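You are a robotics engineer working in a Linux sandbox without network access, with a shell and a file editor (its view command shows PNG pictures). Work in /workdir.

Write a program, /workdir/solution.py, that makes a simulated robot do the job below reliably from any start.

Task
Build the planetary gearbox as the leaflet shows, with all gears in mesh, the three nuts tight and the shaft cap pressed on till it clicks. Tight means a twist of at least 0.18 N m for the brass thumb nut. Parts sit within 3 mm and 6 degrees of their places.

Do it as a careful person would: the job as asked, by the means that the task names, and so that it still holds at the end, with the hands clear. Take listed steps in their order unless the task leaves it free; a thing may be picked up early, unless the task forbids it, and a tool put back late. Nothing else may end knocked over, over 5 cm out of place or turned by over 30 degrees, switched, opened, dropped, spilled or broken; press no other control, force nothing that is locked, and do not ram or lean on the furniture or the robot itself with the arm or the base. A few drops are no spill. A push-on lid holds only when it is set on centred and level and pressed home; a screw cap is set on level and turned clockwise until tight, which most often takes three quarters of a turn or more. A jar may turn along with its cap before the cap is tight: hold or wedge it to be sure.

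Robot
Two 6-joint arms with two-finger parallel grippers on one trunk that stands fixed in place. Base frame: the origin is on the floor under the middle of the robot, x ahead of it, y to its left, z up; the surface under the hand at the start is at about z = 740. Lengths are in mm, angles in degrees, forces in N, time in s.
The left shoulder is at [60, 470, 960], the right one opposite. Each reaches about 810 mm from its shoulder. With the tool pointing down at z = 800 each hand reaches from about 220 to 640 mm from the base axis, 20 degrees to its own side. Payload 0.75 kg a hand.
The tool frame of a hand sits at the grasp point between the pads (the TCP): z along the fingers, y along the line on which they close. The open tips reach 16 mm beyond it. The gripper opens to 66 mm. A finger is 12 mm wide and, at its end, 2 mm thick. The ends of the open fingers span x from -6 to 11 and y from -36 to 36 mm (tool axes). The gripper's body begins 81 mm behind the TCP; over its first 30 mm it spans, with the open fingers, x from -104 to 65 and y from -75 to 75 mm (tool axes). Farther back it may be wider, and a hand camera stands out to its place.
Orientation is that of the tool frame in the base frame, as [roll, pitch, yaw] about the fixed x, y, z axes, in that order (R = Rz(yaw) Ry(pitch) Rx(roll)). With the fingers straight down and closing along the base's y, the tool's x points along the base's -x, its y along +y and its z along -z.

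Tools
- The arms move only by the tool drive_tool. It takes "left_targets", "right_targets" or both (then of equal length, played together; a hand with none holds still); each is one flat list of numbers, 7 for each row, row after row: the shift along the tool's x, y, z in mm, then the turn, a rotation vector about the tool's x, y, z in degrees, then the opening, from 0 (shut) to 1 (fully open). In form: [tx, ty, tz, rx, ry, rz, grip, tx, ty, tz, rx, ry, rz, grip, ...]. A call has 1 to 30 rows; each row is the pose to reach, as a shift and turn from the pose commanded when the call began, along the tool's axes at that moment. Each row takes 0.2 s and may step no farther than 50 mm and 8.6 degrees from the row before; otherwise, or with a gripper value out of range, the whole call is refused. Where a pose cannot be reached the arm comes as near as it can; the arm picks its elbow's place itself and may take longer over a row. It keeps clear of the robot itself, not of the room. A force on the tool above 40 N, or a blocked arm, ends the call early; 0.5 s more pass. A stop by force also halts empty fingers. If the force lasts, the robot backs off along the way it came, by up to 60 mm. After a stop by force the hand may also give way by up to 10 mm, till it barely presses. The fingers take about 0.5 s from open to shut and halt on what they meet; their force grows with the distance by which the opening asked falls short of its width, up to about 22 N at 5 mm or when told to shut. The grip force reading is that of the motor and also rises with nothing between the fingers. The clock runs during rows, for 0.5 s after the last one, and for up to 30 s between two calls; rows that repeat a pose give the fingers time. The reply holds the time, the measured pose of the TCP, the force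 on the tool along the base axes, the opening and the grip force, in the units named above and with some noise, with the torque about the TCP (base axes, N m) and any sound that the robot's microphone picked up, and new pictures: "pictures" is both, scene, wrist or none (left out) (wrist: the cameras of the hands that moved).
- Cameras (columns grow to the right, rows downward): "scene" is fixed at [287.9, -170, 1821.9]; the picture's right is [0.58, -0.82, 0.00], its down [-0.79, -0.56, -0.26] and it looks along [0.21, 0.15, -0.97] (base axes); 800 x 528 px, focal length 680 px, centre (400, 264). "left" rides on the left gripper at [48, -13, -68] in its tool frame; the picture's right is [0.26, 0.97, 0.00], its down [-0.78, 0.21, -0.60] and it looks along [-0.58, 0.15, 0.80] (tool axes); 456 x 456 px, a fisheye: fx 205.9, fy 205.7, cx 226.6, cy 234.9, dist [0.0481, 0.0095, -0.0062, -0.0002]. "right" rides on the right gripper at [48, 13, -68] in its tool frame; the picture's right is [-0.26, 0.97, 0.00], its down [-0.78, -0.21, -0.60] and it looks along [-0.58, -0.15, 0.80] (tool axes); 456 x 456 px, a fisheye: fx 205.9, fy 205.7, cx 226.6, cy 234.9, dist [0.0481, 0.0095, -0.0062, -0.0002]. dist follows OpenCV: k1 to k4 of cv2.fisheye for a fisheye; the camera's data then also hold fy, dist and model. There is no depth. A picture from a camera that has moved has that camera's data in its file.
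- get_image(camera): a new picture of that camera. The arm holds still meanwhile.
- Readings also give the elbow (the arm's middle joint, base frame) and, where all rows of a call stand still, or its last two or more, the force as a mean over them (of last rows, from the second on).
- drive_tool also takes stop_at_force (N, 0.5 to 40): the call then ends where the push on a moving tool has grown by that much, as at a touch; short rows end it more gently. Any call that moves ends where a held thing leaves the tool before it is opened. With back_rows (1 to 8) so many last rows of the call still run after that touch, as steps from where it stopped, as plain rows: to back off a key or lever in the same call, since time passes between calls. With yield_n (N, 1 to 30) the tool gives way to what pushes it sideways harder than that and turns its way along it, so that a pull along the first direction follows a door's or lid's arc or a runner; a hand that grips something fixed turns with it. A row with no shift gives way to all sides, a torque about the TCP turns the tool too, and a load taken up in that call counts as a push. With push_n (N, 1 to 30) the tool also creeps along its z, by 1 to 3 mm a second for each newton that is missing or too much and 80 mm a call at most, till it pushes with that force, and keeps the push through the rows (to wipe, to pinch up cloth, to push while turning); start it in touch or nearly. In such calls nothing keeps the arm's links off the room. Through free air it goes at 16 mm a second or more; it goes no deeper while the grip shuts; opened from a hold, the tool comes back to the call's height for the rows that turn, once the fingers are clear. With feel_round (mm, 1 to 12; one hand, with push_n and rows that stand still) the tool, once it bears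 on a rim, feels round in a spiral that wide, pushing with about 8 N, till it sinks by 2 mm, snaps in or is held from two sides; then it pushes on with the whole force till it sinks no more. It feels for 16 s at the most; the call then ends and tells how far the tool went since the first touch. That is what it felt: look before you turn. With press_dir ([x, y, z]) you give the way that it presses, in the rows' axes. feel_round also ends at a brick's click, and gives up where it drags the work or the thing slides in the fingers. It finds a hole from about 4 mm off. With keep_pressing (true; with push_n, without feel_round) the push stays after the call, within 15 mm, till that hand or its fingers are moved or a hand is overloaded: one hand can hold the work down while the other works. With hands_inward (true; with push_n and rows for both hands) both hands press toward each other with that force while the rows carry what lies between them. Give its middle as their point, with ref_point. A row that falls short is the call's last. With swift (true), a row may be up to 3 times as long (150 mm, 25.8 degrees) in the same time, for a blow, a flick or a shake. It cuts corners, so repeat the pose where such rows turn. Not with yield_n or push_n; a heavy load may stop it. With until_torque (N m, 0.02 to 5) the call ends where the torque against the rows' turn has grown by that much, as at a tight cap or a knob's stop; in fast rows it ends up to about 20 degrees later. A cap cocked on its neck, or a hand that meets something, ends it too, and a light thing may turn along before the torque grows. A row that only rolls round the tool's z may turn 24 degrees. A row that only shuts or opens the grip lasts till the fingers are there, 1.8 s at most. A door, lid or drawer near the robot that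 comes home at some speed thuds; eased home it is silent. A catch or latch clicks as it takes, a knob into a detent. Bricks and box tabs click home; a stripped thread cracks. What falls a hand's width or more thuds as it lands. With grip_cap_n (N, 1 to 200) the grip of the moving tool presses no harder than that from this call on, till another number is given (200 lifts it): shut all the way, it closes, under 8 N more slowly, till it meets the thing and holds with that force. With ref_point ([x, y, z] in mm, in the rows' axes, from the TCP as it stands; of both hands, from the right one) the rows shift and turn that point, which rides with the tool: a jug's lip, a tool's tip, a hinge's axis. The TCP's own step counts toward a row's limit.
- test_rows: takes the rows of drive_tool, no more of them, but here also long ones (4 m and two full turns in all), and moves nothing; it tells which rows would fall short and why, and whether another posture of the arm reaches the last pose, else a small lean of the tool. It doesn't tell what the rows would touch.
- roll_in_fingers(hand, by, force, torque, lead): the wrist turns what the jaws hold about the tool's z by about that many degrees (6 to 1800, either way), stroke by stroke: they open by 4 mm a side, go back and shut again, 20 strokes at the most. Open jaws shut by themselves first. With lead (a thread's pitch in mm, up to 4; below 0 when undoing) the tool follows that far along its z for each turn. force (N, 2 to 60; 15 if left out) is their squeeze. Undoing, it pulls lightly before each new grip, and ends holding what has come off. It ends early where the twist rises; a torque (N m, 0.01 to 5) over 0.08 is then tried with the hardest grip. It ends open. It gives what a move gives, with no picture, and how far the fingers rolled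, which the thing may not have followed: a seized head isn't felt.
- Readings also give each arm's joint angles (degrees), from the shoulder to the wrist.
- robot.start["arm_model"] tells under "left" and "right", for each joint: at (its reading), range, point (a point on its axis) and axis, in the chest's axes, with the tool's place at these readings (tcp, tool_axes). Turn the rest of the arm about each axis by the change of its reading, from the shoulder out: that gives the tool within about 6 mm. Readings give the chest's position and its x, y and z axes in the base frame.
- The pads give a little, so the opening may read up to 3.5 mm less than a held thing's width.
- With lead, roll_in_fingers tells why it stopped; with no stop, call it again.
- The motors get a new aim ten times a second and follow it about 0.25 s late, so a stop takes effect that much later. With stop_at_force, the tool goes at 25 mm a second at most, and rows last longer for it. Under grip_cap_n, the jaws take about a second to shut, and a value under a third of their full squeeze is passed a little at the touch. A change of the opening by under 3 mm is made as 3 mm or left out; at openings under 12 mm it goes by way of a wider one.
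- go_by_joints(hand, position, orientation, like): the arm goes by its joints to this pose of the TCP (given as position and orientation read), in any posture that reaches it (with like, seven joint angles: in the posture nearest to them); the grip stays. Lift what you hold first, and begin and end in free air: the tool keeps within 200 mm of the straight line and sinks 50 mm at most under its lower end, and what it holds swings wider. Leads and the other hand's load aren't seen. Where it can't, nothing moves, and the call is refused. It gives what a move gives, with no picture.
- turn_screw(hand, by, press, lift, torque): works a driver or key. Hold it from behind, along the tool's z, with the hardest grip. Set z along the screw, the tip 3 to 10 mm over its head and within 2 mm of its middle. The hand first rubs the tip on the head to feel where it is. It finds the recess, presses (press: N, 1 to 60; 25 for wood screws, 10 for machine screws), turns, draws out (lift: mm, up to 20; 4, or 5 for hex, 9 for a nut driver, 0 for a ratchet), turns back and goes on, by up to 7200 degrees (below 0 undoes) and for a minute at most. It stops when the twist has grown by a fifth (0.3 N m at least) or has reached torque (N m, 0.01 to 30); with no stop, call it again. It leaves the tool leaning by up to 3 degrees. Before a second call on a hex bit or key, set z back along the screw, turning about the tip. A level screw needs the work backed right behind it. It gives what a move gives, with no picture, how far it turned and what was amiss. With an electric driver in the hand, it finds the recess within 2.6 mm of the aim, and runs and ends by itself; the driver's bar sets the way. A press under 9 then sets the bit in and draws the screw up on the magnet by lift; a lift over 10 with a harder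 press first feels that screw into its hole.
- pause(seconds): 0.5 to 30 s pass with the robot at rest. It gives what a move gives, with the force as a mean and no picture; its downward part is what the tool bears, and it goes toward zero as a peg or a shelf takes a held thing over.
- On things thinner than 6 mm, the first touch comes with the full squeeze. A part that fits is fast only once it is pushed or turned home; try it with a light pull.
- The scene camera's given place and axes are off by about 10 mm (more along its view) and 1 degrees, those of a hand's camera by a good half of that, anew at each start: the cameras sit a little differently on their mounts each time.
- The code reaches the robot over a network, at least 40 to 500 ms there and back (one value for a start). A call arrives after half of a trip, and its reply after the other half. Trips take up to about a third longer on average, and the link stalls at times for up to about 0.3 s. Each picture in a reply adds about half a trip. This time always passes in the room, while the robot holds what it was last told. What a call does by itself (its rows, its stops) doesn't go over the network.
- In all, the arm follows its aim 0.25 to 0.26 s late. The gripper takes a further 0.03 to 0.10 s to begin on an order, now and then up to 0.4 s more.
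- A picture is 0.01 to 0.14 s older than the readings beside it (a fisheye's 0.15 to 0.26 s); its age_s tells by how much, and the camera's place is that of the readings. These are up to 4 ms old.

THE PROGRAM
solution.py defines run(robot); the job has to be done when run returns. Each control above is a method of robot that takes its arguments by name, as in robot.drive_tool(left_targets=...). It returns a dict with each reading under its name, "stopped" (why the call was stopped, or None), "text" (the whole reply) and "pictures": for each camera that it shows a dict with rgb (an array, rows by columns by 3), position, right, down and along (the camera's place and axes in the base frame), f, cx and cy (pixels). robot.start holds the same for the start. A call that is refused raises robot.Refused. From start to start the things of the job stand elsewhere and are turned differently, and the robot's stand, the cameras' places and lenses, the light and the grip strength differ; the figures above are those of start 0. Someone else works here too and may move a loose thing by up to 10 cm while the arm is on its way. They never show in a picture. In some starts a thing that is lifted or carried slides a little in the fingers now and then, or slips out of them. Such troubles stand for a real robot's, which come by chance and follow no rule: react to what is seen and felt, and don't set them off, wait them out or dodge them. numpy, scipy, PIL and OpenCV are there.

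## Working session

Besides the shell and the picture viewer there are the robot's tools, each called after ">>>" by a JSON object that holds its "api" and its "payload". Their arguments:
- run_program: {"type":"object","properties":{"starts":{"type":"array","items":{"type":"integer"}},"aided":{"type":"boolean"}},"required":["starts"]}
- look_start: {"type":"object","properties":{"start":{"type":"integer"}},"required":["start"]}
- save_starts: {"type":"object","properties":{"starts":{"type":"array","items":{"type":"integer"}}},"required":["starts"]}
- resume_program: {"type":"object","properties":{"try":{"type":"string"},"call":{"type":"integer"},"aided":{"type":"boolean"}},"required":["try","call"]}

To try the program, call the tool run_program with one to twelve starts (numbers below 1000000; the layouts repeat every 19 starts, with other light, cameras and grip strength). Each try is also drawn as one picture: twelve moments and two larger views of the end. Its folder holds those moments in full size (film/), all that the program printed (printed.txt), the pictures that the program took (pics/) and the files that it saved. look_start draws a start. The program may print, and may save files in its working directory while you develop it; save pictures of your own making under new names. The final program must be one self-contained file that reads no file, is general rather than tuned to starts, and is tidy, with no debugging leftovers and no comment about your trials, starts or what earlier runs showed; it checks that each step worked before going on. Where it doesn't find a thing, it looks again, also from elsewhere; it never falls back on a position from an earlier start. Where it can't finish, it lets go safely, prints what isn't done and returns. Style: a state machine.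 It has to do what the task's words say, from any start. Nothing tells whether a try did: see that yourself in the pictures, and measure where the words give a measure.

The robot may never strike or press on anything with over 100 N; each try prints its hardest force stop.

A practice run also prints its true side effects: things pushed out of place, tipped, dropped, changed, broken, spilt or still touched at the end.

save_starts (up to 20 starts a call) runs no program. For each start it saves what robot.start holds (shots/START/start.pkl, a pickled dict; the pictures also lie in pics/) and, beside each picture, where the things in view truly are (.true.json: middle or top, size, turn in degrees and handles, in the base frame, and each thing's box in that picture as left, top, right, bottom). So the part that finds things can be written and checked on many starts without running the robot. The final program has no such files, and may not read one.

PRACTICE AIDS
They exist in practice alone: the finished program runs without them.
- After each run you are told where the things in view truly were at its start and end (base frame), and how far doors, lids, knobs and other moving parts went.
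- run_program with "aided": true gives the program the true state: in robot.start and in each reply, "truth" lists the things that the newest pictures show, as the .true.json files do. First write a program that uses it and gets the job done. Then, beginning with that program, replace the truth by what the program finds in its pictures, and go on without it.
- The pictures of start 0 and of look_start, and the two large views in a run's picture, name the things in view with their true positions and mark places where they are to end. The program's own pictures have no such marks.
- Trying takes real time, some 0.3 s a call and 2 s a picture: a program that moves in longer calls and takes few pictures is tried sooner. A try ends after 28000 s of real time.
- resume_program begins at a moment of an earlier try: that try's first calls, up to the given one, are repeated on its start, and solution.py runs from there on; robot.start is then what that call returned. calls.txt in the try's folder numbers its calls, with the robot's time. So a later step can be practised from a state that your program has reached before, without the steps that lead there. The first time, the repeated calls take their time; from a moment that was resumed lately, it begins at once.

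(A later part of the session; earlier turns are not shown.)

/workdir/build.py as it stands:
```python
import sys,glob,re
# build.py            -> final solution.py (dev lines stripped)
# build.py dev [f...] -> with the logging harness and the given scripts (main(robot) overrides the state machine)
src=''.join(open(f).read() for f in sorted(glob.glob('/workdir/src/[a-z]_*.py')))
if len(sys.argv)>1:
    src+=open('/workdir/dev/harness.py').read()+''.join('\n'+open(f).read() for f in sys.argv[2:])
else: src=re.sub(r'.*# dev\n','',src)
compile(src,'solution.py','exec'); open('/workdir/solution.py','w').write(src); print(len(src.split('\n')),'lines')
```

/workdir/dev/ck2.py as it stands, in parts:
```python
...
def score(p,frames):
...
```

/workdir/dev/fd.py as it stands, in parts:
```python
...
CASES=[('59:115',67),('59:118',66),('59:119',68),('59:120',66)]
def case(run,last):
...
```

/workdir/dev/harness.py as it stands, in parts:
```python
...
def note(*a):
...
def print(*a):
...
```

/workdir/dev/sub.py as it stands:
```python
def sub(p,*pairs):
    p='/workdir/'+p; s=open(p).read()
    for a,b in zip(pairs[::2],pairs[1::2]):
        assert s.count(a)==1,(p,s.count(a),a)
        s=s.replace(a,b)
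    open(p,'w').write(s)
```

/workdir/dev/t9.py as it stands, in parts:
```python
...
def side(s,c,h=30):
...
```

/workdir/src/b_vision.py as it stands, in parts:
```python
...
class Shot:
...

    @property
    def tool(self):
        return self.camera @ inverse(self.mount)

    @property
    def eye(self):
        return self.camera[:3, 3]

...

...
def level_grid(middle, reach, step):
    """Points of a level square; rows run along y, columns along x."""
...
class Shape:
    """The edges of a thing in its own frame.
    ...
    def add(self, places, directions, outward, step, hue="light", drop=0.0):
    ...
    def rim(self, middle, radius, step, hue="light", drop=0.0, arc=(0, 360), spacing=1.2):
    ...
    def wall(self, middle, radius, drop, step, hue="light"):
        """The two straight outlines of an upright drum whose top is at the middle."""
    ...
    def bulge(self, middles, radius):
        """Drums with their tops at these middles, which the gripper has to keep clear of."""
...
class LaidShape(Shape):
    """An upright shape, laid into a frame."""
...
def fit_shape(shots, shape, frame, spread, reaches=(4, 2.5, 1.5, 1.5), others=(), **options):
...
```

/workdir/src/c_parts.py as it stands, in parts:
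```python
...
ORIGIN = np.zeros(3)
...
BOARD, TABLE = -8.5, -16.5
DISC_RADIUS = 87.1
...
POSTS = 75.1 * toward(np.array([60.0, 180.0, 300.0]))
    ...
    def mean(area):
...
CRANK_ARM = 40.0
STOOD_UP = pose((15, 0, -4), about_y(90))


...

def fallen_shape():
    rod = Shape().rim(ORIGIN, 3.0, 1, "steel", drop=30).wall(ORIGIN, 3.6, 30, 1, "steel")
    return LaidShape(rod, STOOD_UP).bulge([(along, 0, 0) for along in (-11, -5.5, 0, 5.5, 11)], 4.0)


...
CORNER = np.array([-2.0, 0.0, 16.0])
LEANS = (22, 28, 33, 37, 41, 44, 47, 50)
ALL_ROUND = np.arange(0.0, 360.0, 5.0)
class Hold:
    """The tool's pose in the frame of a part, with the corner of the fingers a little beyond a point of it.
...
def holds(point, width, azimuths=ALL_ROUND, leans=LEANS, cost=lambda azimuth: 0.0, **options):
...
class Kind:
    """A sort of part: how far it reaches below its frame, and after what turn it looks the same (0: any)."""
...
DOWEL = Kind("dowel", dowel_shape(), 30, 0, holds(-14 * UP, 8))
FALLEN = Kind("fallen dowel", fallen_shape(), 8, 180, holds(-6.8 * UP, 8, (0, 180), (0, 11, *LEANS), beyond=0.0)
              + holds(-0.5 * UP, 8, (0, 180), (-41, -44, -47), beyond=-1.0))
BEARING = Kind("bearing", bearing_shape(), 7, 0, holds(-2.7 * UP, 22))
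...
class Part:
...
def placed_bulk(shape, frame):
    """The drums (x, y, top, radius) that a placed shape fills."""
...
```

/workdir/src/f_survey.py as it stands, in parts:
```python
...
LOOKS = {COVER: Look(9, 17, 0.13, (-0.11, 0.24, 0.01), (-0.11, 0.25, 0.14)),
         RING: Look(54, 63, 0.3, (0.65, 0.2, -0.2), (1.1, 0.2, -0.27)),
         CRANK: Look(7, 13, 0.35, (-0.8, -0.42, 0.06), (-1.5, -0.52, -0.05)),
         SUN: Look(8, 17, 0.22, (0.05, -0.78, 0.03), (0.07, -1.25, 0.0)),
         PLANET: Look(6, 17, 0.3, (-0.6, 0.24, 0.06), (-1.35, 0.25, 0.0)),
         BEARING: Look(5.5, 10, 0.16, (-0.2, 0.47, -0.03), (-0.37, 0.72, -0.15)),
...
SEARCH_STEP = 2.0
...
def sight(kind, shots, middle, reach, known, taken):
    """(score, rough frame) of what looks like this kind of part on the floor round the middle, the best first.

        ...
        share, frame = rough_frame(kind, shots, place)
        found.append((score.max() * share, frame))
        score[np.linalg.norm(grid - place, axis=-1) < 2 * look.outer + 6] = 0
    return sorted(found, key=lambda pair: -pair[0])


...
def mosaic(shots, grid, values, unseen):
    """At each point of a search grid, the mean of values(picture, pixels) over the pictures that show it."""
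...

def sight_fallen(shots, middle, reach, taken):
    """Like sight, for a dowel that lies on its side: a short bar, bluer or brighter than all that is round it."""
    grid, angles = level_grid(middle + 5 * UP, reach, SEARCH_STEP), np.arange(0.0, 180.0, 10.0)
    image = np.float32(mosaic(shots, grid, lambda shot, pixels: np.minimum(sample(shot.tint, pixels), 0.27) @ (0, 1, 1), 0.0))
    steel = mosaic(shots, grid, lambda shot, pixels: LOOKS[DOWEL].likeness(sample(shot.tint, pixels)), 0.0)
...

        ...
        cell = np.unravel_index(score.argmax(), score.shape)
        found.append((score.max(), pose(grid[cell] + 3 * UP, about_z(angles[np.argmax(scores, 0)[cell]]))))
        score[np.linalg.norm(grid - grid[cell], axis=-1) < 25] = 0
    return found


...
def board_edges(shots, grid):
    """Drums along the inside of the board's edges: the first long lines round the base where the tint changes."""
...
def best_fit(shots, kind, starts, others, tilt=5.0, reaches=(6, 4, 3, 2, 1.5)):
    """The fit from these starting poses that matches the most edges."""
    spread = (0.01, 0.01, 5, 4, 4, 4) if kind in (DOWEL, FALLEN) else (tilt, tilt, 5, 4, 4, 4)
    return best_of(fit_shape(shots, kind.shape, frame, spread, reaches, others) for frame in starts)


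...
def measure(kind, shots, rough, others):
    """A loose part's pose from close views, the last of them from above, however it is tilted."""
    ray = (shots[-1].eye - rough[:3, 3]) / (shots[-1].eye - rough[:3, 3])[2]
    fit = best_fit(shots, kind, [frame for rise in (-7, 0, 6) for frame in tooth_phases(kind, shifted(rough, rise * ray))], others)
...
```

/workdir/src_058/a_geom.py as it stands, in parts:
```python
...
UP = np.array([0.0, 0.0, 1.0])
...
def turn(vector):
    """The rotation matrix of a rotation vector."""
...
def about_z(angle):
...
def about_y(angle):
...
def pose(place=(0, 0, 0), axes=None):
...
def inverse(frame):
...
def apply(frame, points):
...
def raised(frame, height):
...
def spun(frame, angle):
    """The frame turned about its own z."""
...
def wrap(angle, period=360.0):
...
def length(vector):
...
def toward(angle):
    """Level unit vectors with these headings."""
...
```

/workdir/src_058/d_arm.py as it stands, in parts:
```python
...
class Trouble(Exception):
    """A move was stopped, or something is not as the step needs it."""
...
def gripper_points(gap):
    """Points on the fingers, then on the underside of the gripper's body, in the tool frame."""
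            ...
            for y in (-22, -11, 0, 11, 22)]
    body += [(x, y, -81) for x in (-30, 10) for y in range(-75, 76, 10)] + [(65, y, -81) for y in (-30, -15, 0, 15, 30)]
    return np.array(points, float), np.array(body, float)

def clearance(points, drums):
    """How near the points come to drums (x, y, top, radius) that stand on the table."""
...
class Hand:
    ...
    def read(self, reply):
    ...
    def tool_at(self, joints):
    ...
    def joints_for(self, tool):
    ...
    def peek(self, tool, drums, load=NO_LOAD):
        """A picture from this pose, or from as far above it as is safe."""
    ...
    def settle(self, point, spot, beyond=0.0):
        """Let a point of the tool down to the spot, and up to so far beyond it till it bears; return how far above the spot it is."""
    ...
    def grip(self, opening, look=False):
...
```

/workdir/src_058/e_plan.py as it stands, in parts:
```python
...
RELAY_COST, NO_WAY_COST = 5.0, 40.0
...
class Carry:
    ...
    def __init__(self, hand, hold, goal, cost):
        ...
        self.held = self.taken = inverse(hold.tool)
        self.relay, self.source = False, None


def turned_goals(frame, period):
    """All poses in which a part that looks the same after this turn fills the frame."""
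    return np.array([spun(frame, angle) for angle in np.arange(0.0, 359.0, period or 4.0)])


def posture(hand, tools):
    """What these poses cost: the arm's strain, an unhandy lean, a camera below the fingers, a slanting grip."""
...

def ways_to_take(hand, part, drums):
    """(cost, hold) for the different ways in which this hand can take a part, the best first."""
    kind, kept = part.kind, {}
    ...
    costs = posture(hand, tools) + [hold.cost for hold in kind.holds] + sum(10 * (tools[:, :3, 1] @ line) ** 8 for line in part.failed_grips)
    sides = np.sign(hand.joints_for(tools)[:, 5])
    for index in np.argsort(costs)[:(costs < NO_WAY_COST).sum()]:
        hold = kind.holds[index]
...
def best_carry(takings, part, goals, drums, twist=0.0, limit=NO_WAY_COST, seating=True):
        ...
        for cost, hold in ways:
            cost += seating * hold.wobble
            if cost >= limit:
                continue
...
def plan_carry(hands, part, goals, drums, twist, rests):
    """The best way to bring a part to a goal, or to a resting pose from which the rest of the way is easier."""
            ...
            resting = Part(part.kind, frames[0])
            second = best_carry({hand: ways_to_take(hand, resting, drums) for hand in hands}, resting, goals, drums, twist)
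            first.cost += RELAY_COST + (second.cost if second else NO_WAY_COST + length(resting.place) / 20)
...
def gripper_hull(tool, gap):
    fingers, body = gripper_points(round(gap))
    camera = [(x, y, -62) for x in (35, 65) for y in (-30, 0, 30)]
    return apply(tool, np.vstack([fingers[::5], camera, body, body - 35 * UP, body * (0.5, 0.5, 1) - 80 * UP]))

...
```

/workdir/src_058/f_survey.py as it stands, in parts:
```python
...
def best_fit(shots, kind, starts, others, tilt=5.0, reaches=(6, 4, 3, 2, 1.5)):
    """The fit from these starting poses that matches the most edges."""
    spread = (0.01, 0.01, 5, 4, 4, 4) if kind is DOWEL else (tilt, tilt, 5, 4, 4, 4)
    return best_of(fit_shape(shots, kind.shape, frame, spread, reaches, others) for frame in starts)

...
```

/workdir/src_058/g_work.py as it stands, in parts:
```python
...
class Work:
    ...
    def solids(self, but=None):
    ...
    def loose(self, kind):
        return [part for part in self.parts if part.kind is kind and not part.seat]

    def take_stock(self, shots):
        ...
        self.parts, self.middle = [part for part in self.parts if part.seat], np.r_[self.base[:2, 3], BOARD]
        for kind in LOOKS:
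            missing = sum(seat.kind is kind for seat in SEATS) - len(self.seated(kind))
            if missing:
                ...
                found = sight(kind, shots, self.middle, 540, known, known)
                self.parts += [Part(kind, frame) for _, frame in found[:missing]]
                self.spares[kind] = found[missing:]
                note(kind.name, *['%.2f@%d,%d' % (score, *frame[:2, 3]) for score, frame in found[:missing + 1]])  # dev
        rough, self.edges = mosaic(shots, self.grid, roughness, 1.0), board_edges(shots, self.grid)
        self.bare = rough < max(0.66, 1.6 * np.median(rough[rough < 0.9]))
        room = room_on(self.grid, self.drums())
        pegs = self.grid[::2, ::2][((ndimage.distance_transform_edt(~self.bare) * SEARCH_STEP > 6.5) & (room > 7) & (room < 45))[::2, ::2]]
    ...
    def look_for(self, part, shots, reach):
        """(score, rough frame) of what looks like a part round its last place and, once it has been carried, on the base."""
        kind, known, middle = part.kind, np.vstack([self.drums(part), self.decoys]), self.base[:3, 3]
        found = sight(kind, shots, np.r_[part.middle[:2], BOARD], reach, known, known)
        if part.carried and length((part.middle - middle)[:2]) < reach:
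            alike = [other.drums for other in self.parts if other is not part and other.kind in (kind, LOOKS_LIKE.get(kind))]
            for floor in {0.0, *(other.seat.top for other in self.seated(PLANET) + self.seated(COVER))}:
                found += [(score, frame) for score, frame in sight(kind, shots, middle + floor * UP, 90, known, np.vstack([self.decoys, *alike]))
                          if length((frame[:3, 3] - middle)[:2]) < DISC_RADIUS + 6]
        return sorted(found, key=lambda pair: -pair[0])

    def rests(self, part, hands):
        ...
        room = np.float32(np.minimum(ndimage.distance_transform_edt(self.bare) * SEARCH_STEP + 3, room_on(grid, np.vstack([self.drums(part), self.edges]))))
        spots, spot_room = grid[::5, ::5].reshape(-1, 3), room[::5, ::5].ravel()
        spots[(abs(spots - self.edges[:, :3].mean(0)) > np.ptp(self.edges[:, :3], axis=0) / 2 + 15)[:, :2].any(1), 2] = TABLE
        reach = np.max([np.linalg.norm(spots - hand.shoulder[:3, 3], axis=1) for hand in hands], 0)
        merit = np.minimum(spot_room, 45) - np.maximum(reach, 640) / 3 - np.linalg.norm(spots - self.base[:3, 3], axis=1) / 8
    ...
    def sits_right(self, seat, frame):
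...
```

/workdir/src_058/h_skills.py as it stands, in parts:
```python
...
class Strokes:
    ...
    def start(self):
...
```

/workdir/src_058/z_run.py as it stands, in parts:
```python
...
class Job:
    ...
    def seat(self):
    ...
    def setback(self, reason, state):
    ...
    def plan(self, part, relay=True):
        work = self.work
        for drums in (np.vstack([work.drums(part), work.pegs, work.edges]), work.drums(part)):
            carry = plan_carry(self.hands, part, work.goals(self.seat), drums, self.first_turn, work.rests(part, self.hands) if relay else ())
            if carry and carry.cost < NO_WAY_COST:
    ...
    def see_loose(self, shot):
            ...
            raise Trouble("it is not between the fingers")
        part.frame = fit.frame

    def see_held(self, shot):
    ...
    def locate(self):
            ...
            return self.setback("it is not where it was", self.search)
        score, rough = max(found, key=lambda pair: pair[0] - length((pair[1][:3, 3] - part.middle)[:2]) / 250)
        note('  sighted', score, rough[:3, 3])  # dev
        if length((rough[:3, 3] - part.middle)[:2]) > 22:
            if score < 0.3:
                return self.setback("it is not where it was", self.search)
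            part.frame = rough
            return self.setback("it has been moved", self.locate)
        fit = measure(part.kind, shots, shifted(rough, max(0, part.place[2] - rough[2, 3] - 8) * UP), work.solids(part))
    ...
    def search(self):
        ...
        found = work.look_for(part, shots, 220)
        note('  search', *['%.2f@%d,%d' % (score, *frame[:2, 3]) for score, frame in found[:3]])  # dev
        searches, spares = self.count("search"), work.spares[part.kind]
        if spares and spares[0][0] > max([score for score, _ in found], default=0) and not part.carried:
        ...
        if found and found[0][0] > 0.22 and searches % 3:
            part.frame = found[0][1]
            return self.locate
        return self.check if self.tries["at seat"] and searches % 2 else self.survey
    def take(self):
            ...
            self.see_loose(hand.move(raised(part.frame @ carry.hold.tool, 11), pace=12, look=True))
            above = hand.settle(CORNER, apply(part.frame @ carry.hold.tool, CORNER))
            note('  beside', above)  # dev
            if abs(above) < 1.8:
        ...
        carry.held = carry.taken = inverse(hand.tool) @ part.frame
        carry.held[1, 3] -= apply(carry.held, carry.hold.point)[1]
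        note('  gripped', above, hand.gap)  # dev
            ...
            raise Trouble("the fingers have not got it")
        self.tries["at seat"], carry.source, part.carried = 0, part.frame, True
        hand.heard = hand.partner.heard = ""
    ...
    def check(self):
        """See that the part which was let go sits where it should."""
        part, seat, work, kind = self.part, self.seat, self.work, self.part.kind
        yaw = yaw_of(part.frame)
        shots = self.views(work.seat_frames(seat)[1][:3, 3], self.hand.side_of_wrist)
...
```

```bash
cd /workdir; python3 - <<'EOF'
exec(open('dev/sub.py').read())
sub('src/c_parts.py','''    rod = Shape().rim(ORIGIN, 3.0, 1, "steel", drop=30).wall(ORIGIN, 3.6, 30, 1, "steel")
    return LaidShape(rod, STOOD_UP).bulge(''','''    rod = Shape().rim(-0.5 * UP, 2.4, 1, "steel", drop=29).wall(-0.5 * UP, 2.8, 29, 1, "steel")
    return LaidShape(rod, DOWEL_TOPS[0]).bulge(''',
'''STOOD_UP = pose((15, 0, -4), about_y(90))
''','''DOWEL_TOPS = {end: pose(15 * toward(end) - 4 * UP, about_z(end) @ about_y(90)) for end in (0, 180)}
''','''def fallen_shape():
''','''def fallen_shape():
    """A dowel that lies along x. Either end can become its top, and its sheen makes it look thinner than it is."""
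''')
sub('src/d_arm.py',''' + [(65, y, -81) for y in (-30, -15, 0, 15, 30)]
''','''
    body += [(x, y, z) for x, z in ((65, -81), (60, -64), (35, -62)) for y in (-30, -15, 0, 15, 30)]
''')
sub('src/e_plan.py','''    camera = [(x, y, -62) for x in (35, 65) for y in (-30, 0, 30)]
    return apply(tool, np.vstack([fingers[::5], camera, body,''','''    return apply(tool, np.vstack([fingers[::5], body,''')
sub('src/f_survey.py','''    """(score, rough frame) of what looks like this kind of part on the floor round the middle, the best first.''',
'''    """(score, part) for what looks like this kind of part on the floor round the middle, the best first.''',
'''        found.append((score.max() * share, frame))
''','''        found.append((score.max() * share, Part(kind, frame)))
''','''def sight_fallen(shots, middle, reach, taken):
    """Like sight, for a dowel that lies on its side: a short bar, bluer or brighter than all that is round it."""
    grid, angles = level_grid(middle + 5 * UP, reach, SEARCH_STEP), np.arange(0.0, 180.0, 10.0)
''','''def sight_fallen(shots, floor, taken):
    """Like sight, for a dowel that lies on this search grid: a short bar, bluer or brighter than all that is round it."""
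    grid, angles = floor + 5 * UP, np.arange(0.0, 180.0, 10.0)
''','''        found.append((score.max(), pose(grid[cell] + 3 * UP, about_z(angles[np.argmax(scores, 0)[cell]]))))
''','''        frame = pose(floor[cell] + FALLEN.depth * UP, about_z(angles[np.argmax(scores, 0)[cell]]))
        found.append((score.max(), Part(FALLEN, frame)))
''','''    spread = (0.01, 0.01, 5, 4, 4, 4) if kind in (DOWEL, FALLEN) else (tilt, tilt, 5, 4, 4, 4)
''','''    spread = (0.01, 0.01, 5, 4, 4, 4) if kind is DOWEL else (tilt, tilt, 5, 4, 4, 4)
''','''    ray = (shots[-1].eye''','''    if kind is FALLEN:
        return fit_shape(shots, kind.shape, rough, (0.01, 0.01, 5, 4, 4, 0.4), (6, 4, 3, 2, 1.5), others)
    ray = (shots[-1].eye''')
sub('src/g_work.py','''        return [part for part in self.parts if part.kind is kind and not part.seat]
''','''        return [part for part in self.parts if part.sort is kind and not part.seat]

    def floor_under(self, places):
        """These places, brought down to the base's disc, the board or the table."""
        off_board = (abs(places - self.edges[:, :3].mean(0)) > np.ptp(self.edges[:, :3], axis=0) / 2 + 15)[..., :2].any(-1)
        on_disc = np.linalg.norm((places - self.base[:3, 3])[..., :2], axis=-1) < DISC_RADIUS
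        return places * (1, 1, 0) + np.where(on_disc, 0.0, np.where(off_board, TABLE, BOARD))[..., None] * UP

    def with_fallen(self, found, shots, grid, but=None):
        """The dowels that were found standing, together with those that lie on this search grid."""
        fallen = sight_fallen(shots, self.floor_under(grid), np.vstack([self.drums(but)[1:], self.decoys]))
        found = [pair for pair in found if all(length((pair[1].place - part.place)[:2]) > 25 for _, part in fallen)]
        return sorted(found + fallen, key=lambda pair: -pair[0])
''','''        for kind in LOOKS:
''','''        rough, self.edges = mosaic(shots, self.grid, roughness, 1.0), board_edges(shots, self.grid)
        for kind in LOOKS:
''','''                self.parts += [Part(kind, frame) for _, frame in found[:missing]]
''','''                if kind is DOWEL and self.spares:
                    found = self.with_fallen(found, shots, self.grid)
                self.parts += [part for _, part in found[:missing]]
''','''(score, *frame[:2, 3]) for score, frame in found[:missing + 1]])  # dev
        rough, self.edges = mosaic(shots, self.grid, roughness, 1.0), board_edges(shots, self.grid)
''','''(score, *part.place[:2]) for score, part in found[:missing + 1]])  # dev
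''','''        """(score, rough frame) of what looks like a part round its last place and, once it has been carried, on the base."""
        kind, known, middle = part.kind,''','''        """(score, part) for what looks like a part round its last place and, once it has been carried, on the base."""
        kind, known, middle = part.sort,''','''LOOKS_LIKE.get(kind))]
''','''LOOKS_LIKE.get(kind))]
            alike += [placed_bulk(Shape().bulge(POSTS, 8), self.base)] * (kind is DOWEL)
''','''                found += [(score, frame) for score, frame in sight(kind, shots, middle + floor * UP, 90, known, np.vstack([self.decoys, *alike]))
                          if length((frame[:3, 3] - middle)[:2]) < DISC_RADIUS + 6]
''','''                found += [(score, seen) for score, seen in sight(kind, shots, middle + floor * UP, 90, known, np.vstack([self.decoys, *alike]))
                          if length((seen.place - middle)[:2]) < DISC_RADIUS + 6]
        if kind is DOWEL:
            found = self.with_fallen(found, shots, level_grid(part.middle, reach, SEARCH_STEP), part)
''','''        spots, spot_room = grid[::5, ::5].reshape(-1, 3), room[::5, ::5].ravel()
        spots[(abs(spots - self.edges[:, :3].mean(0)) > np.ptp(self.edges[:, :3], axis=0) / 2 + 15)[:, :2].any(1), 2] = TABLE
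''','''        spots, spot_room = self.floor_under(grid[::5, ::5].reshape(-1, 3)), room[::5, ::5].ravel()
''','''                if kind is DOWEL and self.spares:''','''                if kind is DOWEL and DOWEL in self.spares:''')
sub('src/c_parts.py','''    @property
    def place(self):''','''    @property
    def sort(self):
        """The kind of the seats that it is for."""
        return DOWEL if self.kind is FALLEN else self.kind

    @property
    def place(self):''')
sub('src/e_plan.py','''        self.relay, self.source = False, None
''','''        self.relay, self.source = False, None

    def stand_up(self, part):
        """From now on count the fallen dowel in the fingers as a standing one, with its top toward the wrist."""
        top = DOWEL_TOPS[self.hold.azimuth]
        part.kind, part.frame = DOWEL, part.frame @ top
        self.held = self.taken = self.held @ top
        self.hold = Hold(-12 * UP, 0.0, 90 + self.hold.lean, self.hold.width)
''')
sub('src/z_run.py','''        work = self.work
        for drums in (np.vstack([work.drums(part), work.pegs, work.edges]), work.drums(part)):
            carry = plan_carry(self.hands, part, work.goals(self.seat), drums,''','''        work, goals = self.work, self.work.goals(self.seat)
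        if part.kind is FALLEN:
            goals = np.vstack([goals @ inverse(top) for top in DOWEL_TOPS.values()])
        for drums in (np.vstack([work.drums(part), work.pegs, work.edges]), work.drums(part)):
            carry = plan_carry(self.hands, part, goals, drums,''',
'''        score, rough = max(found, key=lambda pair: pair[0] - length((pair[1][:3, 3] - part.middle)[:2]) / 250)
        note('  sighted', score, rough[:3, 3])  # dev
        if length((rough[:3, 3] - part.middle)[:2]) > 22:
            if score < 0.3:
                return self.setback("it is not where it was", self.search)
            part.frame = rough
''','''        score, seen = max(found, key=lambda pair: pair[0] - length((pair[1].place - part.middle)[:2]) / 250)
        rough = seen.frame
        note('  sighted', seen.kind.name, score, rough[:3, 3])  # dev
        if length((seen.place - part.middle)[:2]) > 22 or seen.kind is not part.kind:
            if score < 0.3:
                return self.setback("it is not where it was", self.search)
            part.kind, part.frame = seen.kind, rough
''','''(score, *frame[:2, 3]) for score, frame in found[:3]])  # dev
        searches, spares = self.count("search"), work.spares[part.kind]''','''(score, *seen.place[:2]) + seen.kind.name[0] for score, seen in found[:3]])  # dev
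        searches, spares = self.count("search"), work.spares[part.sort]''',
'''            part.frame = found[0][1]
''','''            part.kind, part.frame = found[0][1].kind, found[0][1].frame
''','''            above = hand.settle(CORNER, apply(part.frame @ carry.hold.tool, CORNER))
''','''            above = hand.settle(CORNER, apply(part.frame @ carry.hold.tool, CORNER), 2.5 * (kind is FALLEN))
''','''        self.tries["at seat"], carry.source, part.carried''','''        if kind is FALLEN and not carry.relay:
            carry.stand_up(part)
        self.tries["at seat"], carry.source, part.carried''',
'''        part, seat, work, kind = self.part, self.seat, self.work, self.part.kind
''','''        part, seat, work, kind = self.part, self.seat, self.work, self.seat.kind
''','''        part.frame = fit.frame
        if not work.sits_right(seat, fit.frame):''','''        part.kind, part.frame = kind, fit.frame
        if not work.sits_right(seat, fit.frame):''')
EOF
grep -n "def level_grid" -A4 src/b_vision.py | tail -2; cat > dev/x60.py <<'EOF'
STOP_AT = 2
MAX_SETBACKS = 9
def main(robot):
    job = Job(robot)
    real = Job.hover
    done = set()
    def hover(self):
        if self.step in done:
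            return real(self)
        done.add(self.step)
        hand, carry, work = self.hand, self.carry, self.work
        share = (0.0, 0.15, 0.3, 0.45, 0.6, 0.75)[(int(abs(self.robot.start['left_position'][0]) * 10) + 2 * self.step + self.step % 2) % 6]
        there = raised(carry.goal @ inverse(carry.held), 35)
        goal = hand.tool_at((1 - share) * hand.joints + share * hand.joints_for(there))
        hand.peek(goal @ pose(axes=about_x(6)), work.drums(self.part), self.load)
        note('DROP', share, (hand.tool @ carry.held)[:3, 3])
        hand.grip(25)
        hand.grip(0)
        raise Trouble('dropped on purpose')
    hover.__name__ = 'hover'
    Job.hover = hover
    return job.run(job.calibrate)
EOF
grep -n "^def about_" src/a_geom.py; cd dev; cat > fd5.py <<'EOF'
from fd import *
for run,last in CASES:
    job,sh,at,t=case(run,last)
    part=job.part; part.kind=DOWEL; part.frame=pose(at+np.array([15,10,15]))
    f=job.work.look_for(part,sh[:3],220)
    print(run,*['%.2f@%d,%d%s'%(s,*(p.place-at)[:2],p.kind.name[0]) for s,p in f[:4]])
    f=[x for x in job.work.look_for(part,sh[3:],130) if x[1].kind is FALLEN]
    part.kind=FALLEN; fit=measure(FALLEN,sh[3:],f[0][1].frame,job.work.solids(part)); part.frame=fit.frame
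    for dy in (0,45,90,135):
        part.frame=spun(fit.frame,dy); t0=time.time(); c=job.plan(part)
        print('  ',dy,round(fit.share,2),c and (c.hand.side,round(c.cost,1),c.relay,c.hold.lean,c.hold.azimuth,c.hand.joints_for(part.frame@c.hold.tool).round()),round(time.time()-t0,1))
EOF
python3 fd5.py
```

```text
120-    return np.dstack([*np.meshgrid(line, line), np.zeros((len(line), len(line)))]) + middle
121-
32:def about_z(angle):
37:def about_y(angle):
59:115 0.74@-1,0f 0.35@-76,-79d 0.34@-123,186d 0.34@-123,224d
   0 0.72 ('left', np.float64(43.1), True, 28, 0, array([-41.,  58.,  56.,  25.,  50., 114.])) 10.1
   45 0.72 None 0.0
   90 0.72 ('left', np.float64(19.9), True, 28, 180, array([ -26.,   59.,   54.,  -32.,   52., -111.])) 6.1
   135 0.72 None 0.0
59:118 0.42@1,0f 0.26@-88,-64d 0.25@22,-118d 0.21@-12,-104d
   0 0.64 None 0.1
   45 0.64 None 0.0
   90 0.64 None 0.0
   135 0.64 None 0.1
59:119 0.51@-1,0f 0.43@-125,222d 0.28@-86,-42d 0.27@129,150d
   0 0.61 ('left', np.float64(38.3), False, -41, 180, array([ -45.,   51.,   75.,   48.,   57., -108.])) 0.0
   45 0.61 None 0.1
   90 0.61 ('left', np.float64(18.6), False, -41, 0, array([-22.,  40.,  98., -77.,  23., 100.])) 0.0
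   135 0.61 ('left', np.float64(21.1), False, -41, 0, array([ -37.,   39.,  101.,   80.,   17., -102.])) 5.5
59:120 0.67@1,0f 0.40@-25,100d 0.38@-27,196d 0.32@-25,114d
   0 0.65 ('left', np.float64(26.0), True, 33, 0, array([-50.,  42.,  92.,  50.,  42.,  80.])) 5.0
   45 0.65 ('left', np.float64(30.5), False, -41, 0, array([-23.,  53.,  73., -43.,  68., 121.])) 4.7
   90 0.65 ('left', np.float64(23.9), False, -41, 0, array([-27.,  39., 104., -76.,  30., 118.])) 4.8
   135 0.65 ('left', np.float64(26.3), True, 22, 180, array([-40.,  37.,  97.,  11.,  24., 163.])) 4.2
```

```bash
cd /workdir; python3 - <<'EOF'
exec(open('dev/sub.py').read())
sub('src/c_parts.py','''FALLEN = Kind("fallen dowel", fallen_shape(), 8, 180, holds(-6.8 * UP, 8, (0, 180), (0, 11, *LEANS), beyond=0.0)
              + holds(-0.5 * UP, 8, (0, 180), (-41, -44, -47), beyond=-1.0))''','''FALLEN = Kind("fallen dowel", fallen_shape(), 8, 180, holds(-0.5 * UP, 8, (0, 180), (-41, -44, -47), beyond=-1.0)
              + holds(-6.8 * UP, 8, (0, 180), (0, 11, *LEANS)) + holds(-6.8 * UP, 30, (90, 270), (0, 11, *LEANS), beyond=-2.0))''')
EOF
cd dev; python3 fd5.py | sed 's/np.float64//;s/array//'
```

```text
59:115 0.74@-1,0f 0.35@-76,-79d 0.34@-123,186d 0.34@-123,224d
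   0 0.72 ('left', (20.6), True, 22, 270, ([ -28.,   61.,   48.,  -23.,   58., -118.])) 6.8
   45 0.72 None 0.1
   90 0.72 ('left', (20.2), True, 28, 180, ([ -26.,   60.,   54.,  -31.,   52., -111.])) 7.4
   135 0.72 None 0.1
59:118 0.42@1,0f 0.26@-88,-64d 0.25@22,-118d 0.21@-12,-104d
   0 0.64 None 0.1
   45 0.64 None 0.1
   90 0.64 None 0.1
   135 0.64 None 0.1
59:119 0.51@-1,0f 0.43@-125,222d 0.28@-86,-42d 0.27@129,150d
   0 0.61 ('left', (38.3), False, -41, 180, ([ -45.,   51.,   75.,   48.,   57., -108.])) 0.1
   45 0.61 ('left', (25.5), True, 22, 270, ([-34.,  42.,  85.,  12.,  34., 147.])) 9.0
   90 0.61 ('left', (18.6), False, -41, 0, ([-22.,  40.,  98., -77.,  23., 100.])) 0.0
   135 0.61 ('left', (21.1), False, -41, 0, ([ -37.,   39.,  101.,   80.,   17., -102.])) 2.5
59:120 0.67@1,0f 0.40@-25,100d 0.38@-27,196d 0.32@-25,114d
   0 0.65 ('left', (24.6), True, 33, 0, ([-50.,  43.,  92.,  50.,  42.,  81.])) 5.4
   45 0.65 ('left', (30.5), False, -41, 0, ([-23.,  53.,  73., -43.,  68., 121.])) 5.7
   90 0.65 ('left', (23.9), False, -41, 0, ([-27.,  39., 104., -76.,  30., 118.])) 6.4
   135 0.65 ('left', (26.3), True, 22, 180, ([-40.,  38.,  97.,  11.,  24., 163.])) 5.4
```

```bash
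cd /workdir/dev; cat > fd6.py <<'EOF'
from fd import *
for (run,last),dys in zip(CASES[:2],((45,135),(0,90))):
    job,sh,at,t=case(run,last)
    part=job.part; part.kind=FALLEN
    for dy in dys:
        part.frame=pose(np.r_[at[:2],(0 if length(at[:2])<87 else BOARD)+8],about_z(t['yaw']+90+dy))
        rows=[]
        for hand in job.hands:
            tools=part.frame@FALLEN.tools; costs=posture(hand,tools)
            drums=np.vstack([job.work.drums(part),part.drums])
            for i in np.argsort(costs)[:5]:
                h=FALLEN.holds[i]; f,b=(apply(tools[i],p) for p in gripper_points(round(h.width+14)))
                f2=apply(tools[i],gripper_points(round(h.width+7))[0])
                if costs[i]<60: rows.append('%s az%d L%d w%d cost %.0f fing %.1f(%.1f) up %.1f body %.1f'%(hand.side[0],h.azimuth,h.lean,h.width,costs[i],clearance(f,drums),clearance(f2,drums[:-5]),clearance(f+10*UP,drums)-3,clearance(b,drums)-4))
        print(run,dy,*rows,sep='\n    ')
EOF
python3 fd6.py
```

```text
59:115
    45
59:115
    135
59:118
    0
    l az0 L37 w8 cost 0 fing -7.8(-5.6) up -5.3 body 5.6
    l az0 L41 w8 cost 0 fing -7.2(-5.6) up -5.3 body -0.6
    l az0 L44 w8 cost 0 fing -6.9(-5.6) up -5.3 body -2.5
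    l az0 L47 w8 cost 1 fing -6.5(-5.5) up -5.3 body -1.3
    l az0 L33 w8 cost 1 fing -8.4(-5.6) up -5.3 body 12.3
59:118
    90
    l az270 L37 w30 cost 0 fing -1.5(-4.7) up -3.9 body 5.0
    l az270 L41 w30 cost 0 fing -1.3(-4.4) up -3.5 body -0.7
    l az270 L44 w30 cost 0 fing -1.2(-4.2) up -3.1 body -0.9
    l az270 L33 w30 cost 0 fing -1.6(-4.9) up -4.3 body 11.1
    l az270 L47 w30 cost 1 fing -1.0(-4.0) up -2.8 body 1.0
```

```bash
cd /workdir; python3 - <<'EOF'
exec(open('dev/sub.py').read())
sub('src/c_parts.py','''              + holds(-6.8 * UP, 8, (0, 180), (0, 11, *LEANS)) + holds(-6.8 * UP, 30, (90, 270), (0, 11, *LEANS), beyond=-2.0))''',
'''              + holds(-6.8 * UP, 30, (90, 270), (11, *LEANS), beyond=-2.0)
              + [hold for along in (-11, 0, 11) for hold in holds((along, 0, -6.8), 8, ALL_ROUND[abs(wrap(ALL_ROUND, 180)) < 32], (11, *LEANS),
                                                                  lambda azimuth: abs(along) / 5 + (wrap(azimuth, 180) / 12) ** 2, beyond=-2.0)])''')
sub('src/z_run.py','''        carry.held[1, 3] -= ''','''        if kind is FALLEN:
            carry.held = carry.taken = carry.held @ pose(axes=about_z(wrap(carry.hold.azimuth, 90)))
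        carry.held[1, 3] -= ''')
sub('dev/x60.py','pose(axes=about_x(6))','pose(axes=turn(np.array([6.0, 0, 0])))')
EOF
cd dev; python3 fd5.py | sed 's/np.float64//g;s/array//'
```

```text
Still running in the background as job /tmp/bash_jobs.1000/0257651e158b (pid 13951).
```

```bash
kill -- -$(cat /tmp/bash_jobs.1000/0257651e158b/pid); sleep 1; cat /tmp/bash_jobs.1000/0257651e158b/stdout /tmp/bash_jobs.1000/0257651e158b/stderr | tail -30; cd /workdir/dev; timeout 100 python3 -u fd5.py | sed -u 's/np.float64//g;s/array//'
```

```text
59:115 0.74@-1,0f 0.35@-76,-79d 0.34@-123,186d 0.34@-123,224d
   0 0.72 ('left', (20.6), True, 22, 270, ([ -28.,   61.,   48.,  -23.,   58., -118.])) 58.4
```

```bash
cd /workdir; python3 - <<'EOF'
exec(open('dev/sub.py').read())
sub('src/c_parts.py','''              + holds(-6.8 * UP, 30, (90, 270), (11, *LEANS), beyond=-2.0)
              + [hold for along in (-11, 0, 11) for hold in holds((along, 0, -6.8), 8, ALL_ROUND[abs(wrap(ALL_ROUND, 180)) < 32], (11, *LEANS),
                                                                  lambda azimuth: abs(along) / 5 + (wrap(azimuth, 180) / 12) ** 2, beyond=-2.0)])''',
'''              + holds(-6.8 * UP, 30, (90, 270), (22, 37), beyond=-2.0, wobble=np.inf)
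              + [Hold((along, 0, -6.8), end + askew, lean, 8, abs(along) / 5 + (askew / 12) ** 2, -2.0, np.inf)
                 for along in (-11, 0, 11) for end in (0, 180) for askew in (-30, -15, 0, 15, 30) for lean in (11, 24, 37)])''')
sub('src/e_plan.py','''def ways_to_take(hand, part, drums):
    """(cost, hold) for the different ways in which this hand can take a part, the best first."""''',
'''def ways_to_take(hand, part, drums, to_seat=False):
    """(cost, hold) for the different ways in which this hand can take a part, the best first."""''',
'''    sides = np.sign(hand.joints_for(tools)[:, 5])
    for index in np.argsort(costs)[:(costs''','''    costs[[to_seat and hold.wobble > NO_WAY_COST for hold in kind.holds]] = np.inf
    sides = np.sign(hand.joints_for(tools)[:, 5])
    for index in np.argsort(costs)[:(costs''','''            cost += seating * hold.wobble
''','''            cost += hold.wobble if seating else 0.0
''','''ways_to_take(hand, resting, drums) for''','''ways_to_take(hand, resting, drums, True) for''')
EOF
cd dev; timeout 280 python3 -u fd5.py | sed -u 's/np.float64//g;s/array//'
```

```text
59:115 0.74@-1,0f 0.35@-76,-79d 0.34@-123,186d 0.34@-123,224d
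   0 0.72 ('left', (20.6), True, 22, 270, ([ -28.,   61.,   48.,  -23.,   58., -118.])) 1.6
   45 0.72 ('left', (29.2), True, 37, 210, ([-22.,  65.,  46., -43.,  62., -89.])) 1.6
   90 0.72 ('left', (20.2), True, 24, 180, ([ -27.,   61.,   50.,  -26.,   55., -116.])) 2.1
   135 0.72 ('left', (22.5), True, 37, 165, ([ -29.,   50.,   78.,  -40.,   20., -127.])) 2.2
59:118 0.42@1,0f 0.26@-88,-64d 0.25@22,-118d 0.21@-12,-104d
   0 0.64 ('left', (44.0), True, 37, 195, ([-48.,  64.,  46.,  38.,  50., 109.])) 3.1
   45 0.64 ('left', (41.8), True, 37, 150, ([-48.,  67.,  41.,  37.,  52., 111.])) 2.2
   90 0.64 None 0.1
   135 0.64 None 0.1
59:119 0.51@-1,0f 0.43@-125,222d 0.28@-86,-42d 0.27@129,150d
   0 0.61 ('left', (35.0), True, 24, -15, ([-39.,  46.,  79.,  26.,  47., 104.])) 2.5
   45 0.61 ('left', (25.5), True, 22, 270, ([-34.,  42.,  85.,  12.,  34., 147.])) 1.8
   90 0.61 ('left', (18.6), False, -41, 0, ([-22.,  40.,  98., -77.,  23., 100.])) 1.2
   135 0.61 ('left', (21.1), False, -41, 0, ([ -37.,   39.,  101.,   80.,   17., -102.])) 1.9
59:120 0.67@1,0f 0.40@-25,100d 0.38@-27,196d 0.32@-25,114d
   0 0.65 ('left', (23.6), True, 24, -15, ([-45.,  40.,  94.,  34.,  33., 111.])) 2.0
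   45 0.65 ('left', (30.3), True, 37, 195, ([-24.,  47.,  85., -46.,  53., -66.])) 2.2
   90 0.65 ('left', (23.9), False, -41, 0, ([-27.,  39., 104., -76.,  30., 118.])) 2.1
   135 0.65 ('left', (23.1), True, 24, 180, ([-40.,  38.,  97.,  13.,  22., 162.])) 1.8
```

```bash
cd /workdir; python3 build.py dev dev/x60.py
```

```text
2583 lines
```

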